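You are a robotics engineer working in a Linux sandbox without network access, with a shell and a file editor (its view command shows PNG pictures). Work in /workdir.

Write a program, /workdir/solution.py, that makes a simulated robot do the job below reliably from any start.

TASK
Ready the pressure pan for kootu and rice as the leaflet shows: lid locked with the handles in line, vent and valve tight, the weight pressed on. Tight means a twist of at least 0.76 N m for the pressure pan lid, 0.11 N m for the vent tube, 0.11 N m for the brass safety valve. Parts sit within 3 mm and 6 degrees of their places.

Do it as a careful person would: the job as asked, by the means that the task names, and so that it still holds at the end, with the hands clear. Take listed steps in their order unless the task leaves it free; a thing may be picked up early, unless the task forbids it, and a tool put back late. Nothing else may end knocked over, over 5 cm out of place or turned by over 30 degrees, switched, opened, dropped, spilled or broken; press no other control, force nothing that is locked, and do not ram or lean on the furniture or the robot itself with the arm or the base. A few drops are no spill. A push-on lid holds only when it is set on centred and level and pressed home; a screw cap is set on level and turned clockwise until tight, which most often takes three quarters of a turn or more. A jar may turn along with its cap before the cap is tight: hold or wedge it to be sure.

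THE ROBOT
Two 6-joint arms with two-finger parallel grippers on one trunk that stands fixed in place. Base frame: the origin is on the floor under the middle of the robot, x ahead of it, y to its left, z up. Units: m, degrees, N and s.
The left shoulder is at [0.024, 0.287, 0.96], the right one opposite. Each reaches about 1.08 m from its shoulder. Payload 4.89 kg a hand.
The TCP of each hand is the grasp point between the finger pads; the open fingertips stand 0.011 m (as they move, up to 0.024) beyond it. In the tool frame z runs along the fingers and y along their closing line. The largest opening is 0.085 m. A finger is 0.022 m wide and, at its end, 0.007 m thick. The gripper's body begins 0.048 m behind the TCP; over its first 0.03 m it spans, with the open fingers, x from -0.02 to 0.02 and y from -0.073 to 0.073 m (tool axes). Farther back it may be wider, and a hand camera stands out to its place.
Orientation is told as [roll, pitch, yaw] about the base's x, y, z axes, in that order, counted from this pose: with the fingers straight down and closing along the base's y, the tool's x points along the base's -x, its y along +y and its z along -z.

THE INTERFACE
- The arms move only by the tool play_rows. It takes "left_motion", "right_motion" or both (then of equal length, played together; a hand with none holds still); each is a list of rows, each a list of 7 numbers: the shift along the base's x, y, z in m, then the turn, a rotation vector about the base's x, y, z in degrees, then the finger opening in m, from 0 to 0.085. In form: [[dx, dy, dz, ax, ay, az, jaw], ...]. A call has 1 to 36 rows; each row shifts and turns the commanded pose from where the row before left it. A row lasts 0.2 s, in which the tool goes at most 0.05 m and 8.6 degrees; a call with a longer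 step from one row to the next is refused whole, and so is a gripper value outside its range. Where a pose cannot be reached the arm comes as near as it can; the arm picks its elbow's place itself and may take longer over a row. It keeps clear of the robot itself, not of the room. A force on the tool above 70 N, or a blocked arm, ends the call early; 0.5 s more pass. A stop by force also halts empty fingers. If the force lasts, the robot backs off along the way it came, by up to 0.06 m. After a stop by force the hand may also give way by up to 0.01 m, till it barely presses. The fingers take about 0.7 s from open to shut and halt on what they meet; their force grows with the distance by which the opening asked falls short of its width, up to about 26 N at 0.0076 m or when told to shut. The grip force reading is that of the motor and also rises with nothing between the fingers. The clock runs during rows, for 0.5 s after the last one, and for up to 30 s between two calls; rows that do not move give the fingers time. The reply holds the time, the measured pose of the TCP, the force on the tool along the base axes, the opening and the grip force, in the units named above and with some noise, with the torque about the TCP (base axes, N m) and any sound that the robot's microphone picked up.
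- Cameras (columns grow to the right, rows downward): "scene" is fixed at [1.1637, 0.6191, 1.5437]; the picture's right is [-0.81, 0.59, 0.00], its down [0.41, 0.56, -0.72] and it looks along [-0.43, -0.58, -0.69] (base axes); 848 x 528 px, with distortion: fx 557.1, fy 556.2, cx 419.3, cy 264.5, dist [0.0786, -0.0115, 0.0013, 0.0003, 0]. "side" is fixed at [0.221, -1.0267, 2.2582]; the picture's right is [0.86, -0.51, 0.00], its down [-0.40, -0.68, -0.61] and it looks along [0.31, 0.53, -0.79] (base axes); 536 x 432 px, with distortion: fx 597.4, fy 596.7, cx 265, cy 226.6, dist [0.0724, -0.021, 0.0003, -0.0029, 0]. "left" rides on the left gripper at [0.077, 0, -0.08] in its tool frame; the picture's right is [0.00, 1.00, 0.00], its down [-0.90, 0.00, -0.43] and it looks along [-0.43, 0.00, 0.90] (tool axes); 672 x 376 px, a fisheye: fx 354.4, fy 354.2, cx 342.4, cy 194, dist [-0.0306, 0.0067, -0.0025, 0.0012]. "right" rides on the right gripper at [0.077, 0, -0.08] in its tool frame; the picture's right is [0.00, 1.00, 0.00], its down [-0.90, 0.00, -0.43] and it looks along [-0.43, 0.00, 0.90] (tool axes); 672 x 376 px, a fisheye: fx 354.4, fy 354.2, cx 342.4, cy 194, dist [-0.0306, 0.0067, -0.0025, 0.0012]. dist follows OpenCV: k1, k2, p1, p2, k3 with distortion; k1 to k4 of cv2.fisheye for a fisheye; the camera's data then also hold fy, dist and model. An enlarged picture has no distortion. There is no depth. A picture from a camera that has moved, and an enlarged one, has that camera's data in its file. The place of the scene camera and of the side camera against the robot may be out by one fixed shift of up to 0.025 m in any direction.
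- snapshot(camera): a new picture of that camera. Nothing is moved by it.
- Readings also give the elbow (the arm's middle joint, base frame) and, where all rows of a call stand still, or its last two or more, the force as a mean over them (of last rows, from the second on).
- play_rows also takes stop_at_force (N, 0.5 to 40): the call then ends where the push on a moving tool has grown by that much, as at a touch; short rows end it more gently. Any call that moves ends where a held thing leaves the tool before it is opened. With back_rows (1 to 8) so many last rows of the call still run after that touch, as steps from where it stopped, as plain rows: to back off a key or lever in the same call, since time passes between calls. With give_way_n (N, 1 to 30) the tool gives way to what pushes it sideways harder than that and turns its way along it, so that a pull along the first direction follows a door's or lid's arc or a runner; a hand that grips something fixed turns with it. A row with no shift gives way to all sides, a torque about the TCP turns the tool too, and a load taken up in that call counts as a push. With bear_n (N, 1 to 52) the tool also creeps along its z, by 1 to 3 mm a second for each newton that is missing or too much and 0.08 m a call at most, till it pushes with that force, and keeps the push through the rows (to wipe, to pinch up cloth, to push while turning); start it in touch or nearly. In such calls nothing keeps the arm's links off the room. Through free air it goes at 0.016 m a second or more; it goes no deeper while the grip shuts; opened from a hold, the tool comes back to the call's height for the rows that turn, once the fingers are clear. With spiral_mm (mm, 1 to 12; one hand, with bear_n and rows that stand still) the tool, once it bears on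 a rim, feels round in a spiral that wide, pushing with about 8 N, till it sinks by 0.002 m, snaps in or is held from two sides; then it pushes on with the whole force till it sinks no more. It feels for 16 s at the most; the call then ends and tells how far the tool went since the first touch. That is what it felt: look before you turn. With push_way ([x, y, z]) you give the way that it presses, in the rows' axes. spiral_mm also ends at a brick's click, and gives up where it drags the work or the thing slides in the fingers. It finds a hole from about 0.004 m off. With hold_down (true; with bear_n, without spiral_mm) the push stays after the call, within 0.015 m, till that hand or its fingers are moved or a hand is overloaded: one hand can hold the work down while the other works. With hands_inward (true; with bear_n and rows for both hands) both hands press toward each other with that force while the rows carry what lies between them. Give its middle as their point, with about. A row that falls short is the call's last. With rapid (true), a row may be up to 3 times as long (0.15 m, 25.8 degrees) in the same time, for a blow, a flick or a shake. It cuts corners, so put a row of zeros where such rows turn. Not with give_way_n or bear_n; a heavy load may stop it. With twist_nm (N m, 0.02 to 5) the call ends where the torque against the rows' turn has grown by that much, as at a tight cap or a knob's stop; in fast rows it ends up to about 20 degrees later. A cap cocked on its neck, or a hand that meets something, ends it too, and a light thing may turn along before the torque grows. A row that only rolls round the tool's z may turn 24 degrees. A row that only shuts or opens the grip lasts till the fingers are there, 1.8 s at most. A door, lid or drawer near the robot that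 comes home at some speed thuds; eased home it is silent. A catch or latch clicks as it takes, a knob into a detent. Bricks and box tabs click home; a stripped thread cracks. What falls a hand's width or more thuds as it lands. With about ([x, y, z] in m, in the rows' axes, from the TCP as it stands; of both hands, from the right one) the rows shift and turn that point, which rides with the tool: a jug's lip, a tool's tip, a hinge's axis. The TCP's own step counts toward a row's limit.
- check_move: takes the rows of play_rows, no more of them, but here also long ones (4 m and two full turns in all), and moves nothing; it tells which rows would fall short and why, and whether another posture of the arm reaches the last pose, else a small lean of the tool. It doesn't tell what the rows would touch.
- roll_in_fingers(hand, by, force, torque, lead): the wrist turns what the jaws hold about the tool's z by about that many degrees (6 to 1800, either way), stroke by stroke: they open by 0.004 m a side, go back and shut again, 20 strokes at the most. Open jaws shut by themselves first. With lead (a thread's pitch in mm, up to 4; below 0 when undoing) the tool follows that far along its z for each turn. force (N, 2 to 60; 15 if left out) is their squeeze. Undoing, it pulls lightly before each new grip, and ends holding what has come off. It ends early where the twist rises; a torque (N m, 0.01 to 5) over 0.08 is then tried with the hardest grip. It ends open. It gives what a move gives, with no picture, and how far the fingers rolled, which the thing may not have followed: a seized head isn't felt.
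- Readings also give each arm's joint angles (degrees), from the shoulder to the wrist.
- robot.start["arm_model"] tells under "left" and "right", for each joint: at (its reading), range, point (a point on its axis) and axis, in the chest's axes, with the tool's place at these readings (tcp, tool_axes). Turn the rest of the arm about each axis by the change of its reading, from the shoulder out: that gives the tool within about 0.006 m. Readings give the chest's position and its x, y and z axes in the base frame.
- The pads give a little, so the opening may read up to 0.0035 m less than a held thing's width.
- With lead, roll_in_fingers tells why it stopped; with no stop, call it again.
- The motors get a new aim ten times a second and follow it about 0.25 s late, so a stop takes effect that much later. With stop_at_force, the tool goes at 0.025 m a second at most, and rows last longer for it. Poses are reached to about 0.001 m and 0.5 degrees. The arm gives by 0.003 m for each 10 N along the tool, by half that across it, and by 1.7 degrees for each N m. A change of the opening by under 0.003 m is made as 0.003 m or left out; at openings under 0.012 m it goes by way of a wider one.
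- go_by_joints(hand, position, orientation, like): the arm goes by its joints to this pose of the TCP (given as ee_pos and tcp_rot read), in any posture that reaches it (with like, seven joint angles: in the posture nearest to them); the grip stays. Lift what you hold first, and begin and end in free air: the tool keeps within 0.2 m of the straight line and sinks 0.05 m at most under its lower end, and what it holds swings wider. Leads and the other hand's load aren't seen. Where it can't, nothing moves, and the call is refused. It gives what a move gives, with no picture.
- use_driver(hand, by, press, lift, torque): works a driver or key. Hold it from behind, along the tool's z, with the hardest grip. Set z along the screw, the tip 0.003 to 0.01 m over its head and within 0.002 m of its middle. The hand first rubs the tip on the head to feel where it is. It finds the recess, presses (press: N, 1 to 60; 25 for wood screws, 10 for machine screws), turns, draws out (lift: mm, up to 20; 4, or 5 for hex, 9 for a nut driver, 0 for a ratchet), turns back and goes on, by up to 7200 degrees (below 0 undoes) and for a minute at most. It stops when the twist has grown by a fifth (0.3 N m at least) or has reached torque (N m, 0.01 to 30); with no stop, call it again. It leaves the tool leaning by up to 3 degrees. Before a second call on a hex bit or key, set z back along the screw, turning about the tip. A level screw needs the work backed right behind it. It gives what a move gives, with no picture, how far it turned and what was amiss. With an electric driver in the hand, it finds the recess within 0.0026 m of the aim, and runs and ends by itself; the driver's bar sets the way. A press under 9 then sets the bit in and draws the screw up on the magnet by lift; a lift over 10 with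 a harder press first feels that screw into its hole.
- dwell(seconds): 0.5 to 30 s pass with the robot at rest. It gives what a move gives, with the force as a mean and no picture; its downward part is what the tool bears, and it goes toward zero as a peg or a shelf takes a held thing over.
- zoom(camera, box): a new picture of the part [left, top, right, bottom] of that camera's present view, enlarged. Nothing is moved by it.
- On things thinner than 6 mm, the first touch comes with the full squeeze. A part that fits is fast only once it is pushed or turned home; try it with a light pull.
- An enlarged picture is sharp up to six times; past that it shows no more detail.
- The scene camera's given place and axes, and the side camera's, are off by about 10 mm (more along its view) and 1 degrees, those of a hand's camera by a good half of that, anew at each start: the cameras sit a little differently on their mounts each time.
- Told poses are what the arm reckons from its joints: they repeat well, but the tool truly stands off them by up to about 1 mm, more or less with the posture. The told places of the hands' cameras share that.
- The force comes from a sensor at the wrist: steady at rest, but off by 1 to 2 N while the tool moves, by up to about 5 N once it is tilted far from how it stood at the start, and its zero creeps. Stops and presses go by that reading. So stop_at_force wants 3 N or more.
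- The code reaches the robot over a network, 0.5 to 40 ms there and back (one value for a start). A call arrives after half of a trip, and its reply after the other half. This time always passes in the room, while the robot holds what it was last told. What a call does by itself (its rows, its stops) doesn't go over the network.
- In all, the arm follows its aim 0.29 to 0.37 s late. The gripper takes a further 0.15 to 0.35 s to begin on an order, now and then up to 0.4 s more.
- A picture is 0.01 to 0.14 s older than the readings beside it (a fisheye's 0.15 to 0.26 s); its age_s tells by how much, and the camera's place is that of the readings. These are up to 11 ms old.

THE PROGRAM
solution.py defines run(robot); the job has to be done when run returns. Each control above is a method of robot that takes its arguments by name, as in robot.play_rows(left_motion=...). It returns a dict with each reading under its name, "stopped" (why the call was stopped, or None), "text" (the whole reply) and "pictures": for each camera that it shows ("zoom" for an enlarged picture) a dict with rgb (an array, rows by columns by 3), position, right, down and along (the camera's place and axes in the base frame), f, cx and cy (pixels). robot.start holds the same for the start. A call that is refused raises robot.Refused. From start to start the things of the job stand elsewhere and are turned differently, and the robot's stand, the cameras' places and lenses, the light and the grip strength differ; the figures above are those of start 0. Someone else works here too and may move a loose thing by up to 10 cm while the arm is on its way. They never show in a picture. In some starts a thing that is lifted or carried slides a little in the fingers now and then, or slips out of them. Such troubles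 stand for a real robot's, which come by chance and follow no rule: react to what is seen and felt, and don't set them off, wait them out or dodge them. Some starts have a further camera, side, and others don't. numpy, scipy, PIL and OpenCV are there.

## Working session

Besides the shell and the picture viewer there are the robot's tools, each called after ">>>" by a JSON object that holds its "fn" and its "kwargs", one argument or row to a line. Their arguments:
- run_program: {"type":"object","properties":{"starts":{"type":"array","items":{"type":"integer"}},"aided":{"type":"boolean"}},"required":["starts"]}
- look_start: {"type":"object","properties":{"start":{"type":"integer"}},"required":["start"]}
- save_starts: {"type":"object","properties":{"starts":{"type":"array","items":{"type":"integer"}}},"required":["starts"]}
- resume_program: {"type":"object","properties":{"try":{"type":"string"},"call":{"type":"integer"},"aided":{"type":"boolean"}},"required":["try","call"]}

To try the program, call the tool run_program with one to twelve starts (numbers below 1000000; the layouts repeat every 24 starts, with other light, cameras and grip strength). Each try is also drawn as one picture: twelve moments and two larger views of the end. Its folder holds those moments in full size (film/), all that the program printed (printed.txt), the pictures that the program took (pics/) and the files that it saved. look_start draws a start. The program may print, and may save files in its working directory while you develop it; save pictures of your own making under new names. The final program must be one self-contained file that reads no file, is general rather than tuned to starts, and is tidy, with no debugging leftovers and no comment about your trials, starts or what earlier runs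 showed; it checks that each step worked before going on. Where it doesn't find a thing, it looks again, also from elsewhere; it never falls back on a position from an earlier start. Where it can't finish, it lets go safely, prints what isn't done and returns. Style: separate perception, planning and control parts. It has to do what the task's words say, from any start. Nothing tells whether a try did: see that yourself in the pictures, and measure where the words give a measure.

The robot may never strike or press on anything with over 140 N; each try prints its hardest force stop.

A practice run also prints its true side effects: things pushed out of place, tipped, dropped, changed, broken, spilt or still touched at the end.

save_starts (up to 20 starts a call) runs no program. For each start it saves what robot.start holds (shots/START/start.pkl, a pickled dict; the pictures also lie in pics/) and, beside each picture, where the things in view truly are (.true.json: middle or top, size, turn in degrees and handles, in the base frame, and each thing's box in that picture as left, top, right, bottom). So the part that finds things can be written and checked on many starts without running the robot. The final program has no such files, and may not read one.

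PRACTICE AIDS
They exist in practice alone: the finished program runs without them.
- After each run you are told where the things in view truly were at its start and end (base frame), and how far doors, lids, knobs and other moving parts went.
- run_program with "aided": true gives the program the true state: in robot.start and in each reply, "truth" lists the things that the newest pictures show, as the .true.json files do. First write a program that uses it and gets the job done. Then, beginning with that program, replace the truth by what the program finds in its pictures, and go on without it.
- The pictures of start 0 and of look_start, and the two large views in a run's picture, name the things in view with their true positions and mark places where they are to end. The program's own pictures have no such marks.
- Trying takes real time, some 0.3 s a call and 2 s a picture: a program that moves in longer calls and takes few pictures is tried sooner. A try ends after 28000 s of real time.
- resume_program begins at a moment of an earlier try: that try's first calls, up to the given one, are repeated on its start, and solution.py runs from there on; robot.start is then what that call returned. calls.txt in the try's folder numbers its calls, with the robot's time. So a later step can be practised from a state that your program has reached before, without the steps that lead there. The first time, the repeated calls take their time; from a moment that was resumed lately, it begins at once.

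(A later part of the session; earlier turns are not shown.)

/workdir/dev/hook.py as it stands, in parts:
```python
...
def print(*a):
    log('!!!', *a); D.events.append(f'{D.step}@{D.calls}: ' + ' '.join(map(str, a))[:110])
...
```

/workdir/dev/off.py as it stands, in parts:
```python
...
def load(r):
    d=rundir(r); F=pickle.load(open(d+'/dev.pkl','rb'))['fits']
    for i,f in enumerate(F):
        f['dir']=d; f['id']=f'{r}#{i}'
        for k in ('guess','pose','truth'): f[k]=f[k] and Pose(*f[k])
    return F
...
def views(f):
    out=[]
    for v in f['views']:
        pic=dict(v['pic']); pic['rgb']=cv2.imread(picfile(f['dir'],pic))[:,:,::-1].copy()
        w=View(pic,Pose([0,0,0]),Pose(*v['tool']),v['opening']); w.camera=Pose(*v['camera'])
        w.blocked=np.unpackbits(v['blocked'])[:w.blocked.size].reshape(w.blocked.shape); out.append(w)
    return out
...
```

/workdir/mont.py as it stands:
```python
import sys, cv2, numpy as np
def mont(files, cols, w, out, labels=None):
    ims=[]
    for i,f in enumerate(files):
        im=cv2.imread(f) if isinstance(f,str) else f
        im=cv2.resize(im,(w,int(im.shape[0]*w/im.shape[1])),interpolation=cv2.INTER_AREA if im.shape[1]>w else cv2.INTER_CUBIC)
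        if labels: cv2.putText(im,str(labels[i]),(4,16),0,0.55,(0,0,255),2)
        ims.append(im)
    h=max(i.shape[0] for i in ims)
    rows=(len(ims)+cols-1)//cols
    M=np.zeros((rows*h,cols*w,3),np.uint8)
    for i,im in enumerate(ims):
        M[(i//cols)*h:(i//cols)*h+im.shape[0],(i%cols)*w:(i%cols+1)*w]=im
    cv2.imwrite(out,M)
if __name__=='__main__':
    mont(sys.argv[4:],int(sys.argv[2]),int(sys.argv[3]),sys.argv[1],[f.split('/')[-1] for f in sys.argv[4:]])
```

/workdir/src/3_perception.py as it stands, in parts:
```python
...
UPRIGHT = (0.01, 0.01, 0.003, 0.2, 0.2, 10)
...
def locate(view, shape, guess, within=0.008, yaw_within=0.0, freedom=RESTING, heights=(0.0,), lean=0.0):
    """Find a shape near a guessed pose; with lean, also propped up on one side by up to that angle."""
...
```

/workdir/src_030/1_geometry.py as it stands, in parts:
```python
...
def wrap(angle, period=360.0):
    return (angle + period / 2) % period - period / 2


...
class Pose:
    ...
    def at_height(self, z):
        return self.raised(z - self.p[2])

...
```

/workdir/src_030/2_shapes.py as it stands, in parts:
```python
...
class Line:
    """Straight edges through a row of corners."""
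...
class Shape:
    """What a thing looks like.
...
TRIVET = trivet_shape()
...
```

```bash
cd /workdir && cat dev/off.py | head -50; grep -n "def trivet_shape" -A16 src/2_shapes.py; grep -n "def block" -A14 src/3_perception.py;  grep -n "^def locate" -A26 src/3_perception.py; grep -n "^class Fit" -A22 src/3_perception.py; grep -n "^def refine" -A30 src/3_perception.py
```

```text
"""offline tools: from off import *; F=load(run); views(F[i]); overlay(...)"""
import pickle,glob,sys,time
sys.path.insert(0,'/workdir')
from mont import mont
exec(''.join(open(f).read() for f in sorted(glob.glob('/workdir/src/[1234]_*.py'))))
np.set_printoptions(precision=2,suppress=True,linewidth=200)
def rundir(r):
    a,_,b=str(r).partition('.'); return sorted(glob.glob(f'/workdir/runs/{int(a):03d}_start{b or "*"}'))[0]
def load(r):
    d=rundir(r); F=pickle.load(open(d+'/dev.pkl','rb'))['fits']
    for i,f in enumerate(F):
        f['dir']=d; f['id']=f'{r}#{i}'
        for k in ('guess','pose','truth'): f[k]=f[k] and Pose(*f[k])
    return F
def shape_of(f): return globals()[f['shape']]
import json
_J={}
def picfile(d,pic):
    key=lambda c: np.r_[np.array(c['position'])*1000,np.array(c['right'])*100,c['f'],c['cx'],c['cy']]
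    if d not in _J:
        fs=sorted(x for x in glob.glob(d+'/pics/*.json') if 'true' not in x); _J[d]=(fs,np.array([key(json.load(open(x))) for x in fs]))
    fs,K=_J[d]; e=norm(K-key(pic)); ok=[x[:-4]+'png' for x,q in zip(fs,e) if q<e.min()+1e-6]
    return ([x for x in ok if pic.get('file','?') in x] or ok)[-1]
def views(f):
    out=[]
    for v in f['views']:
        pic=dict(v['pic']); pic['rgb']=cv2.imread(picfile(f['dir'],pic))[:,:,::-1].copy()
        w=View(pic,Pose([0,0,0]),Pose(*v['tool']),v['opening']); w.camera=Pose(*v['camera'])
        w.blocked=np.unpackbits(v['blocked'])[:w.blocked.size].reshape(w.blocked.shape); out.append(w)
    return out
def overlay(v,shape,pose,scale=2,crop=True,gamma=0.75):
    im=cv2.resize(v.picture['rgb'][:,:,::-1],None,fx=scale,fy=scale,interpolation=cv2.INTER_CUBIC)
    im=(255*(im/255.)**gamma).astype(np.uint8)
    P,T,_=v.outline(shape,pose)
    if not len(P): return im
    slack=0.9+0.00012/v.pixel_size(pose.p); _,o,s=v.edge_offsets(P,T,slack); uv=(v.project(P)+.5)*scale-.5
    for q,ok in zip(uv,(abs(o)<slack)&(s>0.9)): cv2.circle(im,tuple(int(round(x*4)) for x in q),6,(0,255,0) if ok else (0,0,255),-1,cv2.LINE_AA,2)
    if crop:
        c=(uv.max(0)+uv.min(0))/2; h=(uv.max(0)-uv.min(0)).max()/2*1.15+10
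        im=im[max(0,int(c[1]-h)):int(c[1]+h),max(0,int(c[0]-h)):int(c[0]+h)]
    return im
if __name__=='__main__':
    cols,w=int(sys.argv[1]),int(sys.argv[2]); ims=[];L=[]
    for a in sys.argv[3:]:
        r,ids=a.split(':'); F=load(r)
        for i in ids.split(','):
            f=F[int(i)]
            for v in views(f)[-2:]: ims.append(overlay(v,shape_of(f),f['pose'])); L.append(f"{f['id']} {f['shape']} {f['e']:.2f}")
    mont(ims,cols,w,'/workdir/tmp/a.png',L)
109:def trivet_shape():
110-    z, edges = 0.007, [Ring(0.0788, 0.0068), Ring(0.0635, 0.0068, count=40)]
111-    for radius, count in ((0.016, 6), (0.033, 12), (0.050, 18)):
112-        edges += [Ring(0.0036, z, x, y, count=8) for x, y, _ in circlet(radius, z, count)]
113-    grips = [(x, y, 0.095) for x in (-0.072, 0.072) for y in (-0.006, 0, 0.006)]
114-    return Shape("trivet", 0.079, 0.100, edges, [("plain", circlet(0.073, z, 12))],
115-                 [("black", grips)], period=180, pivot_z=z)
116-
117-
118-def inner_pan_shape(name, colour):
119-    food = np.vstack([circlet(0.028, 0.031, 5), circlet(0.046, 0.031, 11)])
120-    return Shape(name, 0.066, 0.044, [Ring(0.0662, 0.0436), Ring(0.0643, 0.0442)],
121-                 [(colour, food), ("not spot", circlet(0.004, 0.025, 5))], pivot_z=0.044)
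122-
123-
124-def stud_edges(boss, stud, top, x=0.0, z=0.0):
125-    return [Ring(boss, z, x), Flanks(stud, z + 0.003, z + top - 0.002, x),
49:    def block(self, shape, pose):
50-        """Leave out of later fits the part of the picture that a thing covers."""
51-        rims = np.vstack([circlet(shape.radius + 0.0007, z, 24) for z in (0, shape.height)])
52-        pixels = np.clip(self.project(pose @ rims), -5000, 5000).astype(np.int32)
53-        cv2.fillConvexPoly(self.blocked, cv2.convexHull(pixels), 1)
54-
55-    def inside(self, pixels):
56-        return ((pixels > 3) & (pixels < self.size - 4)).all(-1)
57-
58-    def nearest(self, image, pixels):
59-        index = np.clip(np.rint(pixels), 0, self.size - 1).astype(int)
60-        return image[index[..., 1], index[..., 0]]
61-
62-    def shows(self, points):
63-        """Which points lie in the picture and are hidden neither by the hand nor by its load."""
233:def locate(view, shape, guess, within=0.008, yaw_within=0.0, freedom=RESTING, heights=(0.0,), lean=0.0):
234-    """Find a shape near a guessed pose; with lean, also propped up on one side by up to that angle."""
235-    pixel = view.pixel_size(guess @ shape.pivot)
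236-    step = max(1.5 * pixel, within / (8 if lean else 12))
237-    maps = view.soft_edge_maps(0.45 * step / pixel)
238-    shifts = grid(span(within, step), span(within, step), heights)
239-    yaw_step = min(8.0, np.degrees(1.5 * step / shape.radius))
240-    turns = grid(span(lean, 4), span(lean, 4), span(min(yaw_within, shape.period / 2), yaw_step))
241-    poses, tried, scores = [], [], []
242-    for angles in turns[norm(turns[:, :2]) <= 1.15 * lean]:
243-        pose = (guess @ level_pose([0, 0, 0], angles[2])).turned(turn(angles * [1, 1, 0]), guess @ shape.pivot)
244-        pose = pose.raised(shape.radius * np.radians(norm(angles[:2])))
245-        points, tangents, _ = view.outline(shape, pose)
246-        if len(points) < 8:
247-            continue
248-        every = len(points) // 110 + 1
249-        edges = view.edge_match(maps, points[::every] + shifts[:, None], tangents[::every])
250-        colours = view.colour_match(shape.colours + shape.marks, pose.p + shifts, pose.R)
251-        poses.append(pose)
252-        tried.append(np.c_[shifts, np.tile(angles * [step / 3, step / 3, step / yaw_step], (len(shifts), 1))])
253-        scores.append(edges * (0.15 + colours))
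254-    if not poses:
255-        return Fit(shape, guess, [view])
256-    tried = np.vstack(tried)
257-    starts = best_apart(tried, np.concatenate(scores), 2.5 * step, 2 + len(heights) + int(lean))
258-    return max((refine([view], shape, poses[k // len(shifts)].shifted(tried[k, :3]), freedom,
259-                       max(2.5, step / pixel)) for k in starts), key=lambda fit: fit.merit)
170:class Fit:
171-    """A shape's pose as fitted, with the share of its edges and colours that the pictures bear out."""
172-
173-    def __init__(self, shape, pose, views):
174-        self.pose, hits, shown = pose, [np.zeros(1)], []
175-        for view in views:
176-            points, tangents, share = view.outline(shape, pose)
177-            shown.append(share)
178-            if len(points):
179-                slack = 0.9 + 0.00012 / view.pixel_size(pose.p)
180-                _, offsets, strength = view.edge_offsets(points, tangents, slack)
181-                hits.append((np.abs(offsets) < slack) * ramp(strength, 0.5, 1.3))
182-        self.edges = np.concatenate(hits).mean() * ramp(max(shown), 0.1, 0.3)
183-        self.colours = max(view.colour_match(shape.colours + shape.marks, pose.p[None], pose.R)[0]
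184-                           for view in views)
185-        self.merit = self.edges * np.sqrt(self.colours)
186-        self.good = self.edges > 0.38
187-        self.sure = self.edges * ramp(max(shown), 0.2, 0.5) > 0.44 and self.colours > 0.3
188-
189-
190-# How far a fit may stray from its guess: shifts along x, y, z and turns about them
191-RESTING = (0.01, 0.01, 0.0003, 0.1, 0.1, 10)
192-UPRIGHT = (0.01, 0.01, 0.003, 0.2, 0.2, 10)
197:def refine(views, shape, pose, freedom=RESTING, first_reach=3.0, frame=None):
198-    """Move a shape from a near guess onto the edges in the views."""
199-    frame = frame or Pose(pose @ shape.pivot)
200-    spread = vec(*freedom[:5], freedom[5] if shape.period else 0.01)
201-    guess, pivot, state = frame.inverse() @ pose, frame.p, np.zeros(6)
202-    for reach in np.geomspace(first_reach, 1.0, 7):
203-        stiffness, pull = np.diag(spread ** -2), -state / spread ** 2
204-        for view in views:
205-            points, tangents, _ = view.outline(shape, pose)
206-            if len(points) < 8:
207-                continue
208-            normals, offsets, strength = view.edge_offsets(points, tangents, reach)
209-            pixels = view.project(points)
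210-            slope = np.stack([((view.project(points + 1e-5 * axis) - pixels) * normals).sum(1) / 1e-5
211-                              for axis in frame.R.T], 1)
212-            levers = frame.inverse() @ points - state[:3]
213-            jacobian = np.hstack([slope, np.radians(np.cross(levers, slope))])
214-            noise = 0.3 + 0.00005 / view.pixel_size(pivot)
215-            weight = strength ** 2 / (strength ** 2 + 1) / (1 + (offsets / (0.7 * reach)) ** 2) ** 2
216-            weight *= min(1.0, 30 / len(points)) / noise ** 2
217-            stiffness += jacobian.T @ (jacobian * weight[:, None])
218-            pull += jacobian.T @ (weight * offsets)
219-        state = state + np.linalg.solve(stiffness, pull)
220-        pose = frame @ Pose(state[:3], turn(state[3:])) @ guess
221-    return Fit(shape, pose, views)
222-
223-
224-def best_apart(places, scores, distance, count):
225-    """The indices of the best scores whose places lie apart."""
226-    scores, chosen = scores.copy(), []
227-    while len(chosen) < count and scores.max() > 0:
```

```bash
cd /workdir && cat > tmp/tr.py <<'E'
import sys; sys.path.insert(0,'dev')
from off import *
ims=[];L=[]
for r in ('35.285','36.300','35.301'):
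    F=[f for f in load(r) if f['shape']=='RICE' and f['who']=='is_in_pan']
    f=F[-1]; v=views(f)[0]
    ims.append((255*(v.picture['rgb'][:,:,::-1]/255.)**.7).astype(np.uint8)); L.append(r)
mont(ims,3,560,'tmp/a.png',L)
E
python3 tmp/tr.py; sed -n 1,108p src/2_shapes.py
```

```text
# ======================================================================================
# The shapes of the things: each in its own frame, z up from its foot, x along its handle
# ======================================================================================

TABLE_Z = 0.740
TRAY_Z = 0.744


class Ring:
    """A level circular edge.

    side: keep only the half near (1) or far from (-1) the eye; gap: the angle left out at a handle.
    """

    def __init__(self, radius, z, x=0.0, y=0.0, side=0, count=None, gap=0.0):
        self.radius, self.middle, self.side = radius, vec(x, y, z), side
        self.round = x == 0 and y == 0 and side <= 0
        count = count or int(np.clip(radius * 4000, 16, 120))
        angles = np.radians(gap / 2 + (np.arange(count) + 0.5) * (360 - gap) / count)
        self.outward = np.c_[np.cos(angles), np.sin(angles), np.zeros(count)]

    def samples(self, eye):
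        outward = self.outward[self.side * (self.outward @ (eye - self.middle) - self.radius) >= 0]
        return self.middle + self.radius * outward, np.cross(UP, outward)


class Flanks:
    """The two outlines of an upright cylinder."""

    round = False

    def __init__(self, radius, low, high, x=0.0):
        self.radius, self.x = radius, x
        self.heights = np.linspace(low, high, max(4, int((high - low) / 0.0025)))

    def samples(self, eye):
        bearing = np.arctan2(eye[1], eye[0] - self.x)
        spread = np.arccos(min(1.0, self.radius / np.hypot(eye[0] - self.x, eye[1])))
        points = np.array([[self.x + self.radius * np.cos(a), self.radius * np.sin(a), z]
                           for a in (bearing - spread, bearing + spread) for z in self.heights])
        return points, np.tile(UP, (len(points), 1))


class Line:
    """Straight edges through a row of corners."""

    round = False

    def __init__(self, corners, spacing=0.004):
        corners = np.array(corners, float)
        points, tangents = [], []
        for a, b in zip(corners[:-1], corners[1:]):
            count = max(2, int(norm(b - a) / spacing))
            points += [a + (b - a) * (k + 1) / (count + 1) for k in range(count)]
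            tangents += [unit(b - a)] * count
        self.fixed = np.array(points), np.array(tangents)

    def samples(self, eye):
        return self.fixed


def polar(radius, angle, z):
    return turn_z(angle) @ vec(radius, 0, z)


def circlet(radius, z, count=8):
    return np.array([polar(radius, 360 * k / count, z) for k in range(count)])


def mirrored(corners):
    return [Line(corners), Line(np.array(corners) * [1, -1, 1])]


class Shape:
    """What a thing looks like.

    edges: its sharp edges; colours: (colour, points) that hold however it is turned about z;
    marks: the same for points that turn with it; period: the turn after which it looks alike;
    columns: upright cylinders (x, radius, top) that hold it.
    """

    def __init__(self, name, radius, height, edges, colours=(), marks=(), period=0,
                 rest_z=TRAY_Z, pivot_z=None, columns=None):
        self.name, self.radius, self.height, self.edges = name, radius, height, edges
        self.colours = [(colour, np.array(points, float)) for colour, points in colours]
        self.marks = [(colour, np.array(points, float)) for colour, points in marks]
        self.period, self.rest_z, self.small = period, rest_z, radius < 0.03
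        self.columns = columns or [(0, radius, height)]
        self.pivot = vec(0, 0, height / 2 if pivot_z is None else pivot_z)

    def samples(self, eye, round_only=False):
        found = [edge.samples(eye) for edge in self.edges if edge.round or not round_only]
        return np.concatenate([f[0] for f in found]), np.concatenate([f[1] for f in found])


def pan_shape():
    z, edges = 0.112, [Ring(0.0841, 0.112)]
    for lug in range(0, 360, 60):
        edges += [Line([polar(0.0968, lug + a, z) for a in np.linspace(-15.4, 8.6, 7)]),
                  Line([polar(0.0898, lug + a, z) for a in np.linspace(12, 41, 7)]),
                  Line([polar(0.0968, lug + 8.6, z), polar(0.0898, lug + 11.4, z)], 0.0012),
                  Line([polar(0.0968, lug - 15.4, z), polar(0.0898, lug - 18.4, z)], 0.0012)]
    handle = [(x, y, 0.106) for x in np.linspace(0.115, 0.215, 6) for y in (-0.009, 0.009)]
    return Shape("pressure pan", 0.097, z, edges, [("plain", circlet(0.087, z, 12))],
                 [("black", handle)], period=360, rest_z=TABLE_Z, pivot_z=z,
                 columns=[(0, 0.097, z)] + [(x, 0.02, 0.108) for x in np.linspace(0.11, 0.215, 6)])
```

View /workdir/tmp/a.png

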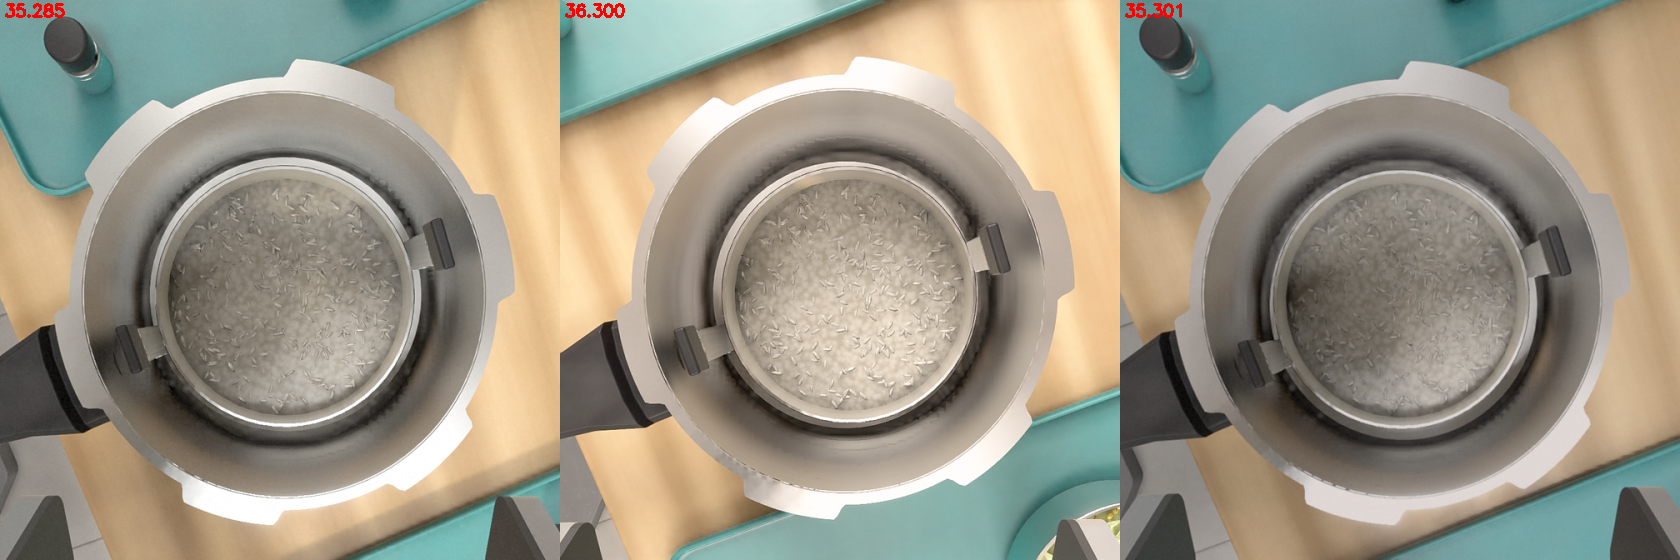

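```bash
cd /workdir && cat > tmp/tr.py <<'E'
import sys; sys.path.insert(0,'dev')
from off import *
from multiprocessing import Pool
def mk(xi,xo,y,z):
    edges=[Line([(s*xi,-y,z),(s*xo,-y,z),(s*xo,y,z),(s*xi,y,z)],0.0012) for s in (1,-1)]
    return Shape('tops',0.079,0.1,edges,(),TRIVET.marks,period=180,pivot_z=0.1)
V=[(0.069,0.075,0.011,0.098),(0.069,0.0745,0.011,0.098),(0.069,0.0755,0.011,0.098)]
def job(d):
    r=d[6:8]+'.'+d.split('start')[1]; out=[]
    for f in load(r):
        if f['who']=='is_in_pan' and f['shape'] in('TRIVET','RICE') and f['e']>.6:
            v=views(f)[0]; g=f['guess'].at_height(.745)
            for k,p in enumerate(V):
                t0=time.time(); fit=locate(v,mk(*p),g,0.006,6,UPRIGHT)
                out.append((r,f['shape'],k,(fit.pose.p-f['pose'].p)*1e3,wrap(fit.pose.yaw-f['pose'].yaw,180),fit.edges,fit.colours,time.time()-t0))
    return out
R=sum(Pool(6).map(job,sorted(glob.glob('runs/03[2569]*'))),[])
for k in range(len(V)):
    A=np.array([[*x[3],*x[4:]] for x in R if x[1]=='TRIVET' and x[2]==k]); print(k,len(A),A.mean(0),A.std(0),A.min(0),A.max(0))
    A=np.array([[*x[3],*x[4:]] for x in R if x[1]=='RICE' and x[2]==k]); print('  rice',len(A),A.mean(0),A.std(0),A.min(0),A.max(0))
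for x in R:
    if x[1]=='RICE' and x[2]==0 and x[0][:2]=='35': print(x[0],-x[3][:2],end='; ')
E
python3 tmp/tr.py; sed -n 64,135p src/3_perception.py
```

```text
0 46 [ 0.01 -0.01 -2.39  0.04  0.93  0.95  1.3 ] [0.17 0.21 0.35 0.12 0.08 0.   0.27] [-0.29 -0.43 -4.04 -0.45  0.62  0.95  0.36] [ 0.41  0.38 -1.8   0.22  0.98  0.95  1.77]
  rice 84 [ 0.16  0.03 -8.64  0.13  0.89  0.95  1.19] [0.98 1.6  0.55 0.4  0.13 0.   0.3 ] [-3.23 -3.06 -9.8  -0.98  0.52  0.95  0.24] [ 2.89  3.01 -5.26  1.23  0.98  0.95  1.55]
1 46 [ 0.02 -0.02 -0.81  0.04  0.92  0.95  0.66] [0.21 0.25 0.49 0.17 0.08 0.   0.13] [-0.8  -0.88 -2.32 -0.64  0.61  0.95  0.27] [ 0.48  0.37 -0.24  0.54  0.98  0.95  0.81]
  rice 84 [ 0.24  0.06 -7.21  0.11  0.92  0.95  0.65] [0.92 1.58 0.58 0.41 0.09 0.   0.16] [-2.43 -3.08 -9.2  -0.63  0.6   0.95  0.16] [ 2.89  3.41 -6.41  1.25  0.98  0.95  0.88]
2 46 [-0.42 -0.   -2.36  0.04  0.77  0.95  0.71] [0.58 0.26 1.85 0.17 0.15 0.   0.15] [-1.71 -0.89 -4.68 -0.63  0.57  0.95  0.27] [0.59 0.43 2.2  0.43 0.98 0.95 0.89]
  rice 84 [-0.46  0.07 -8.19  0.11  0.75  0.95  0.67] [1.15 1.59 2.2  0.42 0.17 0.   0.18] [ -3.76  -3.03 -11.39  -0.61   0.45   0.95   0.14] [ 1.95  3.46 -3.84  1.72  0.98  0.95  0.89]
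35.112 [-1.05 -1.99]; 35.112 [-0.39  0.41]; 35.284 [-1.18  0.67]; 35.285 [0.16 2.65]; 35.285 [-0.39 -0.38]; 35.285 [-0.42 -0.81]; 35.300 [-1.06 -1.86]; 35.301 [0.   3.06]; 35.302 [-0.41 -1.23]; 35.303 [-0.41 -1.66]; 35.304 [ 0.56 -1.  ]; 35.305 [-0.25  2.51]; 35.305 [-0.02 -0.46]; 35.306 [0.23 2.14]; 35.306 [-0.63  0.02]; 35.307 [ 0.39 -1.86]; 35.60 [0.54 2.02]; 35.60 [-0.02  1.37]; 35.60 [0.43 2.21]; 35.60 [0.51 1.96]; 35.60 [0.38 2.03]; 35.60 [-0.    1.92];         pixels = self.project(points)
        seen = self.inside(pixels) & (self.nearest(self.blocked, pixels) == 0)
        eye = self.tool.inverse() @ self.camera.p
        rays = (points - self.camera.p) @ self.tool.R
        tip, half = fingertip(self.opening), self.opening / 2
        for side in (vec(1, 1, 1), vec(1, -1, 1)):
            for low, high in (((-0.0118, half - 0.0005, -0.05), (0.0118, half + 0.014, tip + 0.001)),
                              ((-0.02, half, -0.05), (0.02, half + 0.032, tip - 0.037)),
                              ((-0.02, 0, -0.1), (0.02, 0.075, tip - 0.052))):
                seen &= ~meets_box(eye, rays, side * low, side * high)
        return seen

    @cached_property
    def colours(self):
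        """For each colour, how surely each pixel has it."""
        rgb = cv2.GaussianBlur(self.picture["rgb"].astype(np.float32), (0, 0), 1.0)
        r, g, b = np.moveaxis(rgb, -1, 0)
        redness, yellowness = (r - g) / (r + g + 12), (g - b) / (g + b + 12)
        plain = ramp(redness, -0.17, -0.07)
        grey = plain * ramp(redness, 0.17, 0.10) * ramp(yellowness, 0.22, 0.13)
        brightness = rgb.max(-1)
        around = cv2.blur(brightness, (int(0.16 * self.picture["f"]),) * 2)
        return {"plain": plain, "grey": grey, "teal": (1 - plain) * ramp(yellowness, 0.3, 0.15),
                "black": grey * ramp(brightness, 115, 75), "spot": ramp(brightness / (around + 1), 0.75, 0.55),
                "steel": grey * ramp(brightness, 55, 90), "red": ramp(redness, 0.17, 0.30),
                "brass": ramp(yellowness, 0.12, 0.28) * ramp(redness, -0.02, 0.03)
                * ramp(redness, 0.28, 0.2),
                "green": ramp(yellowness, 0.1, 0.2) * ramp(redness, 0.06, 0.02),
                "wood": ramp(redness, 0.04, 0.07) * ramp(yellowness, 0.10, 0.15)}

    def colour_match(self, patches, places, rotation):
        """How well a shape's coloured points match the picture at each of many places."""
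        match = np.ones(len(places))
        for colour, points in patches:
            pixels = self.project(places[:, None] + points @ rotation.T)
            value = self.nearest(self.colours[colour.split()[-1]], pixels)
            value = 1 - value if colour.startswith("not") else value
            known = self.inside(pixels)
            if len(places) < 200:
                known = self.shows(places[:, None] + points @ rotation.T)
            match *= ((value * known).sum(1) + 0.3) / (known.sum(1) + 0.6)
        return match

    def brightness(self, points):
        return np.median(self.nearest(self.picture["rgb"], self.project(points)).max(-1))

    @cached_property
    def gradients(self):
        """The colour gradient's tensor at each pixel, and the strength of a faint true edge."""
        rgb = cv2.GaussianBlur(self.picture["rgb"].astype(np.float32), (0, 0), 0.9)
        gx, gy = (cv2.Scharr(rgb, cv2.CV_32F, *order) / 32 for order in ((1, 0), (0, 1)))
        tensor = np.dstack([(gx * gx).sum(-1), (gx * gy).sum(-1), (gy * gy).sum(-1)])
        grain = np.sqrt(np.percentile(tensor[::4, ::4, 0] + tensor[::4, ::4, 2], 30))
        return tensor, 2.0 + 1.5 * grain

    def across(self, tensor, nx, ny):
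        """The strength of an edge with that normal, in faint edges."""
        xx, xy, yy = tensor[..., 0], tensor[..., 1], tensor[..., 2]
        normal = xx * nx * nx + 2 * xy * nx * ny + yy * ny * ny
        return np.sqrt(np.maximum(normal - 3 * (xx + yy - normal), 0)) / self.gradients[1]

    @cached_property
    def edge_maps(self):
        angles = np.arange(self.DIRECTIONS, dtype=np.float32) * np.pi / self.DIRECTIONS
        strengths = [self.across(self.gradients[0], np.cos(a), np.sin(a)) for a in angles]
        return np.dstack([s / (s + 2) for s in strengths]).astype(np.float32)

    def normals(self, points, tangents):
        along = unit(self.project(points + 1e-4 * tangents) - self.project(points))
        return along[..., ::-1] * [1, -1]

    def edge_match(self, maps, points, tangents):
```

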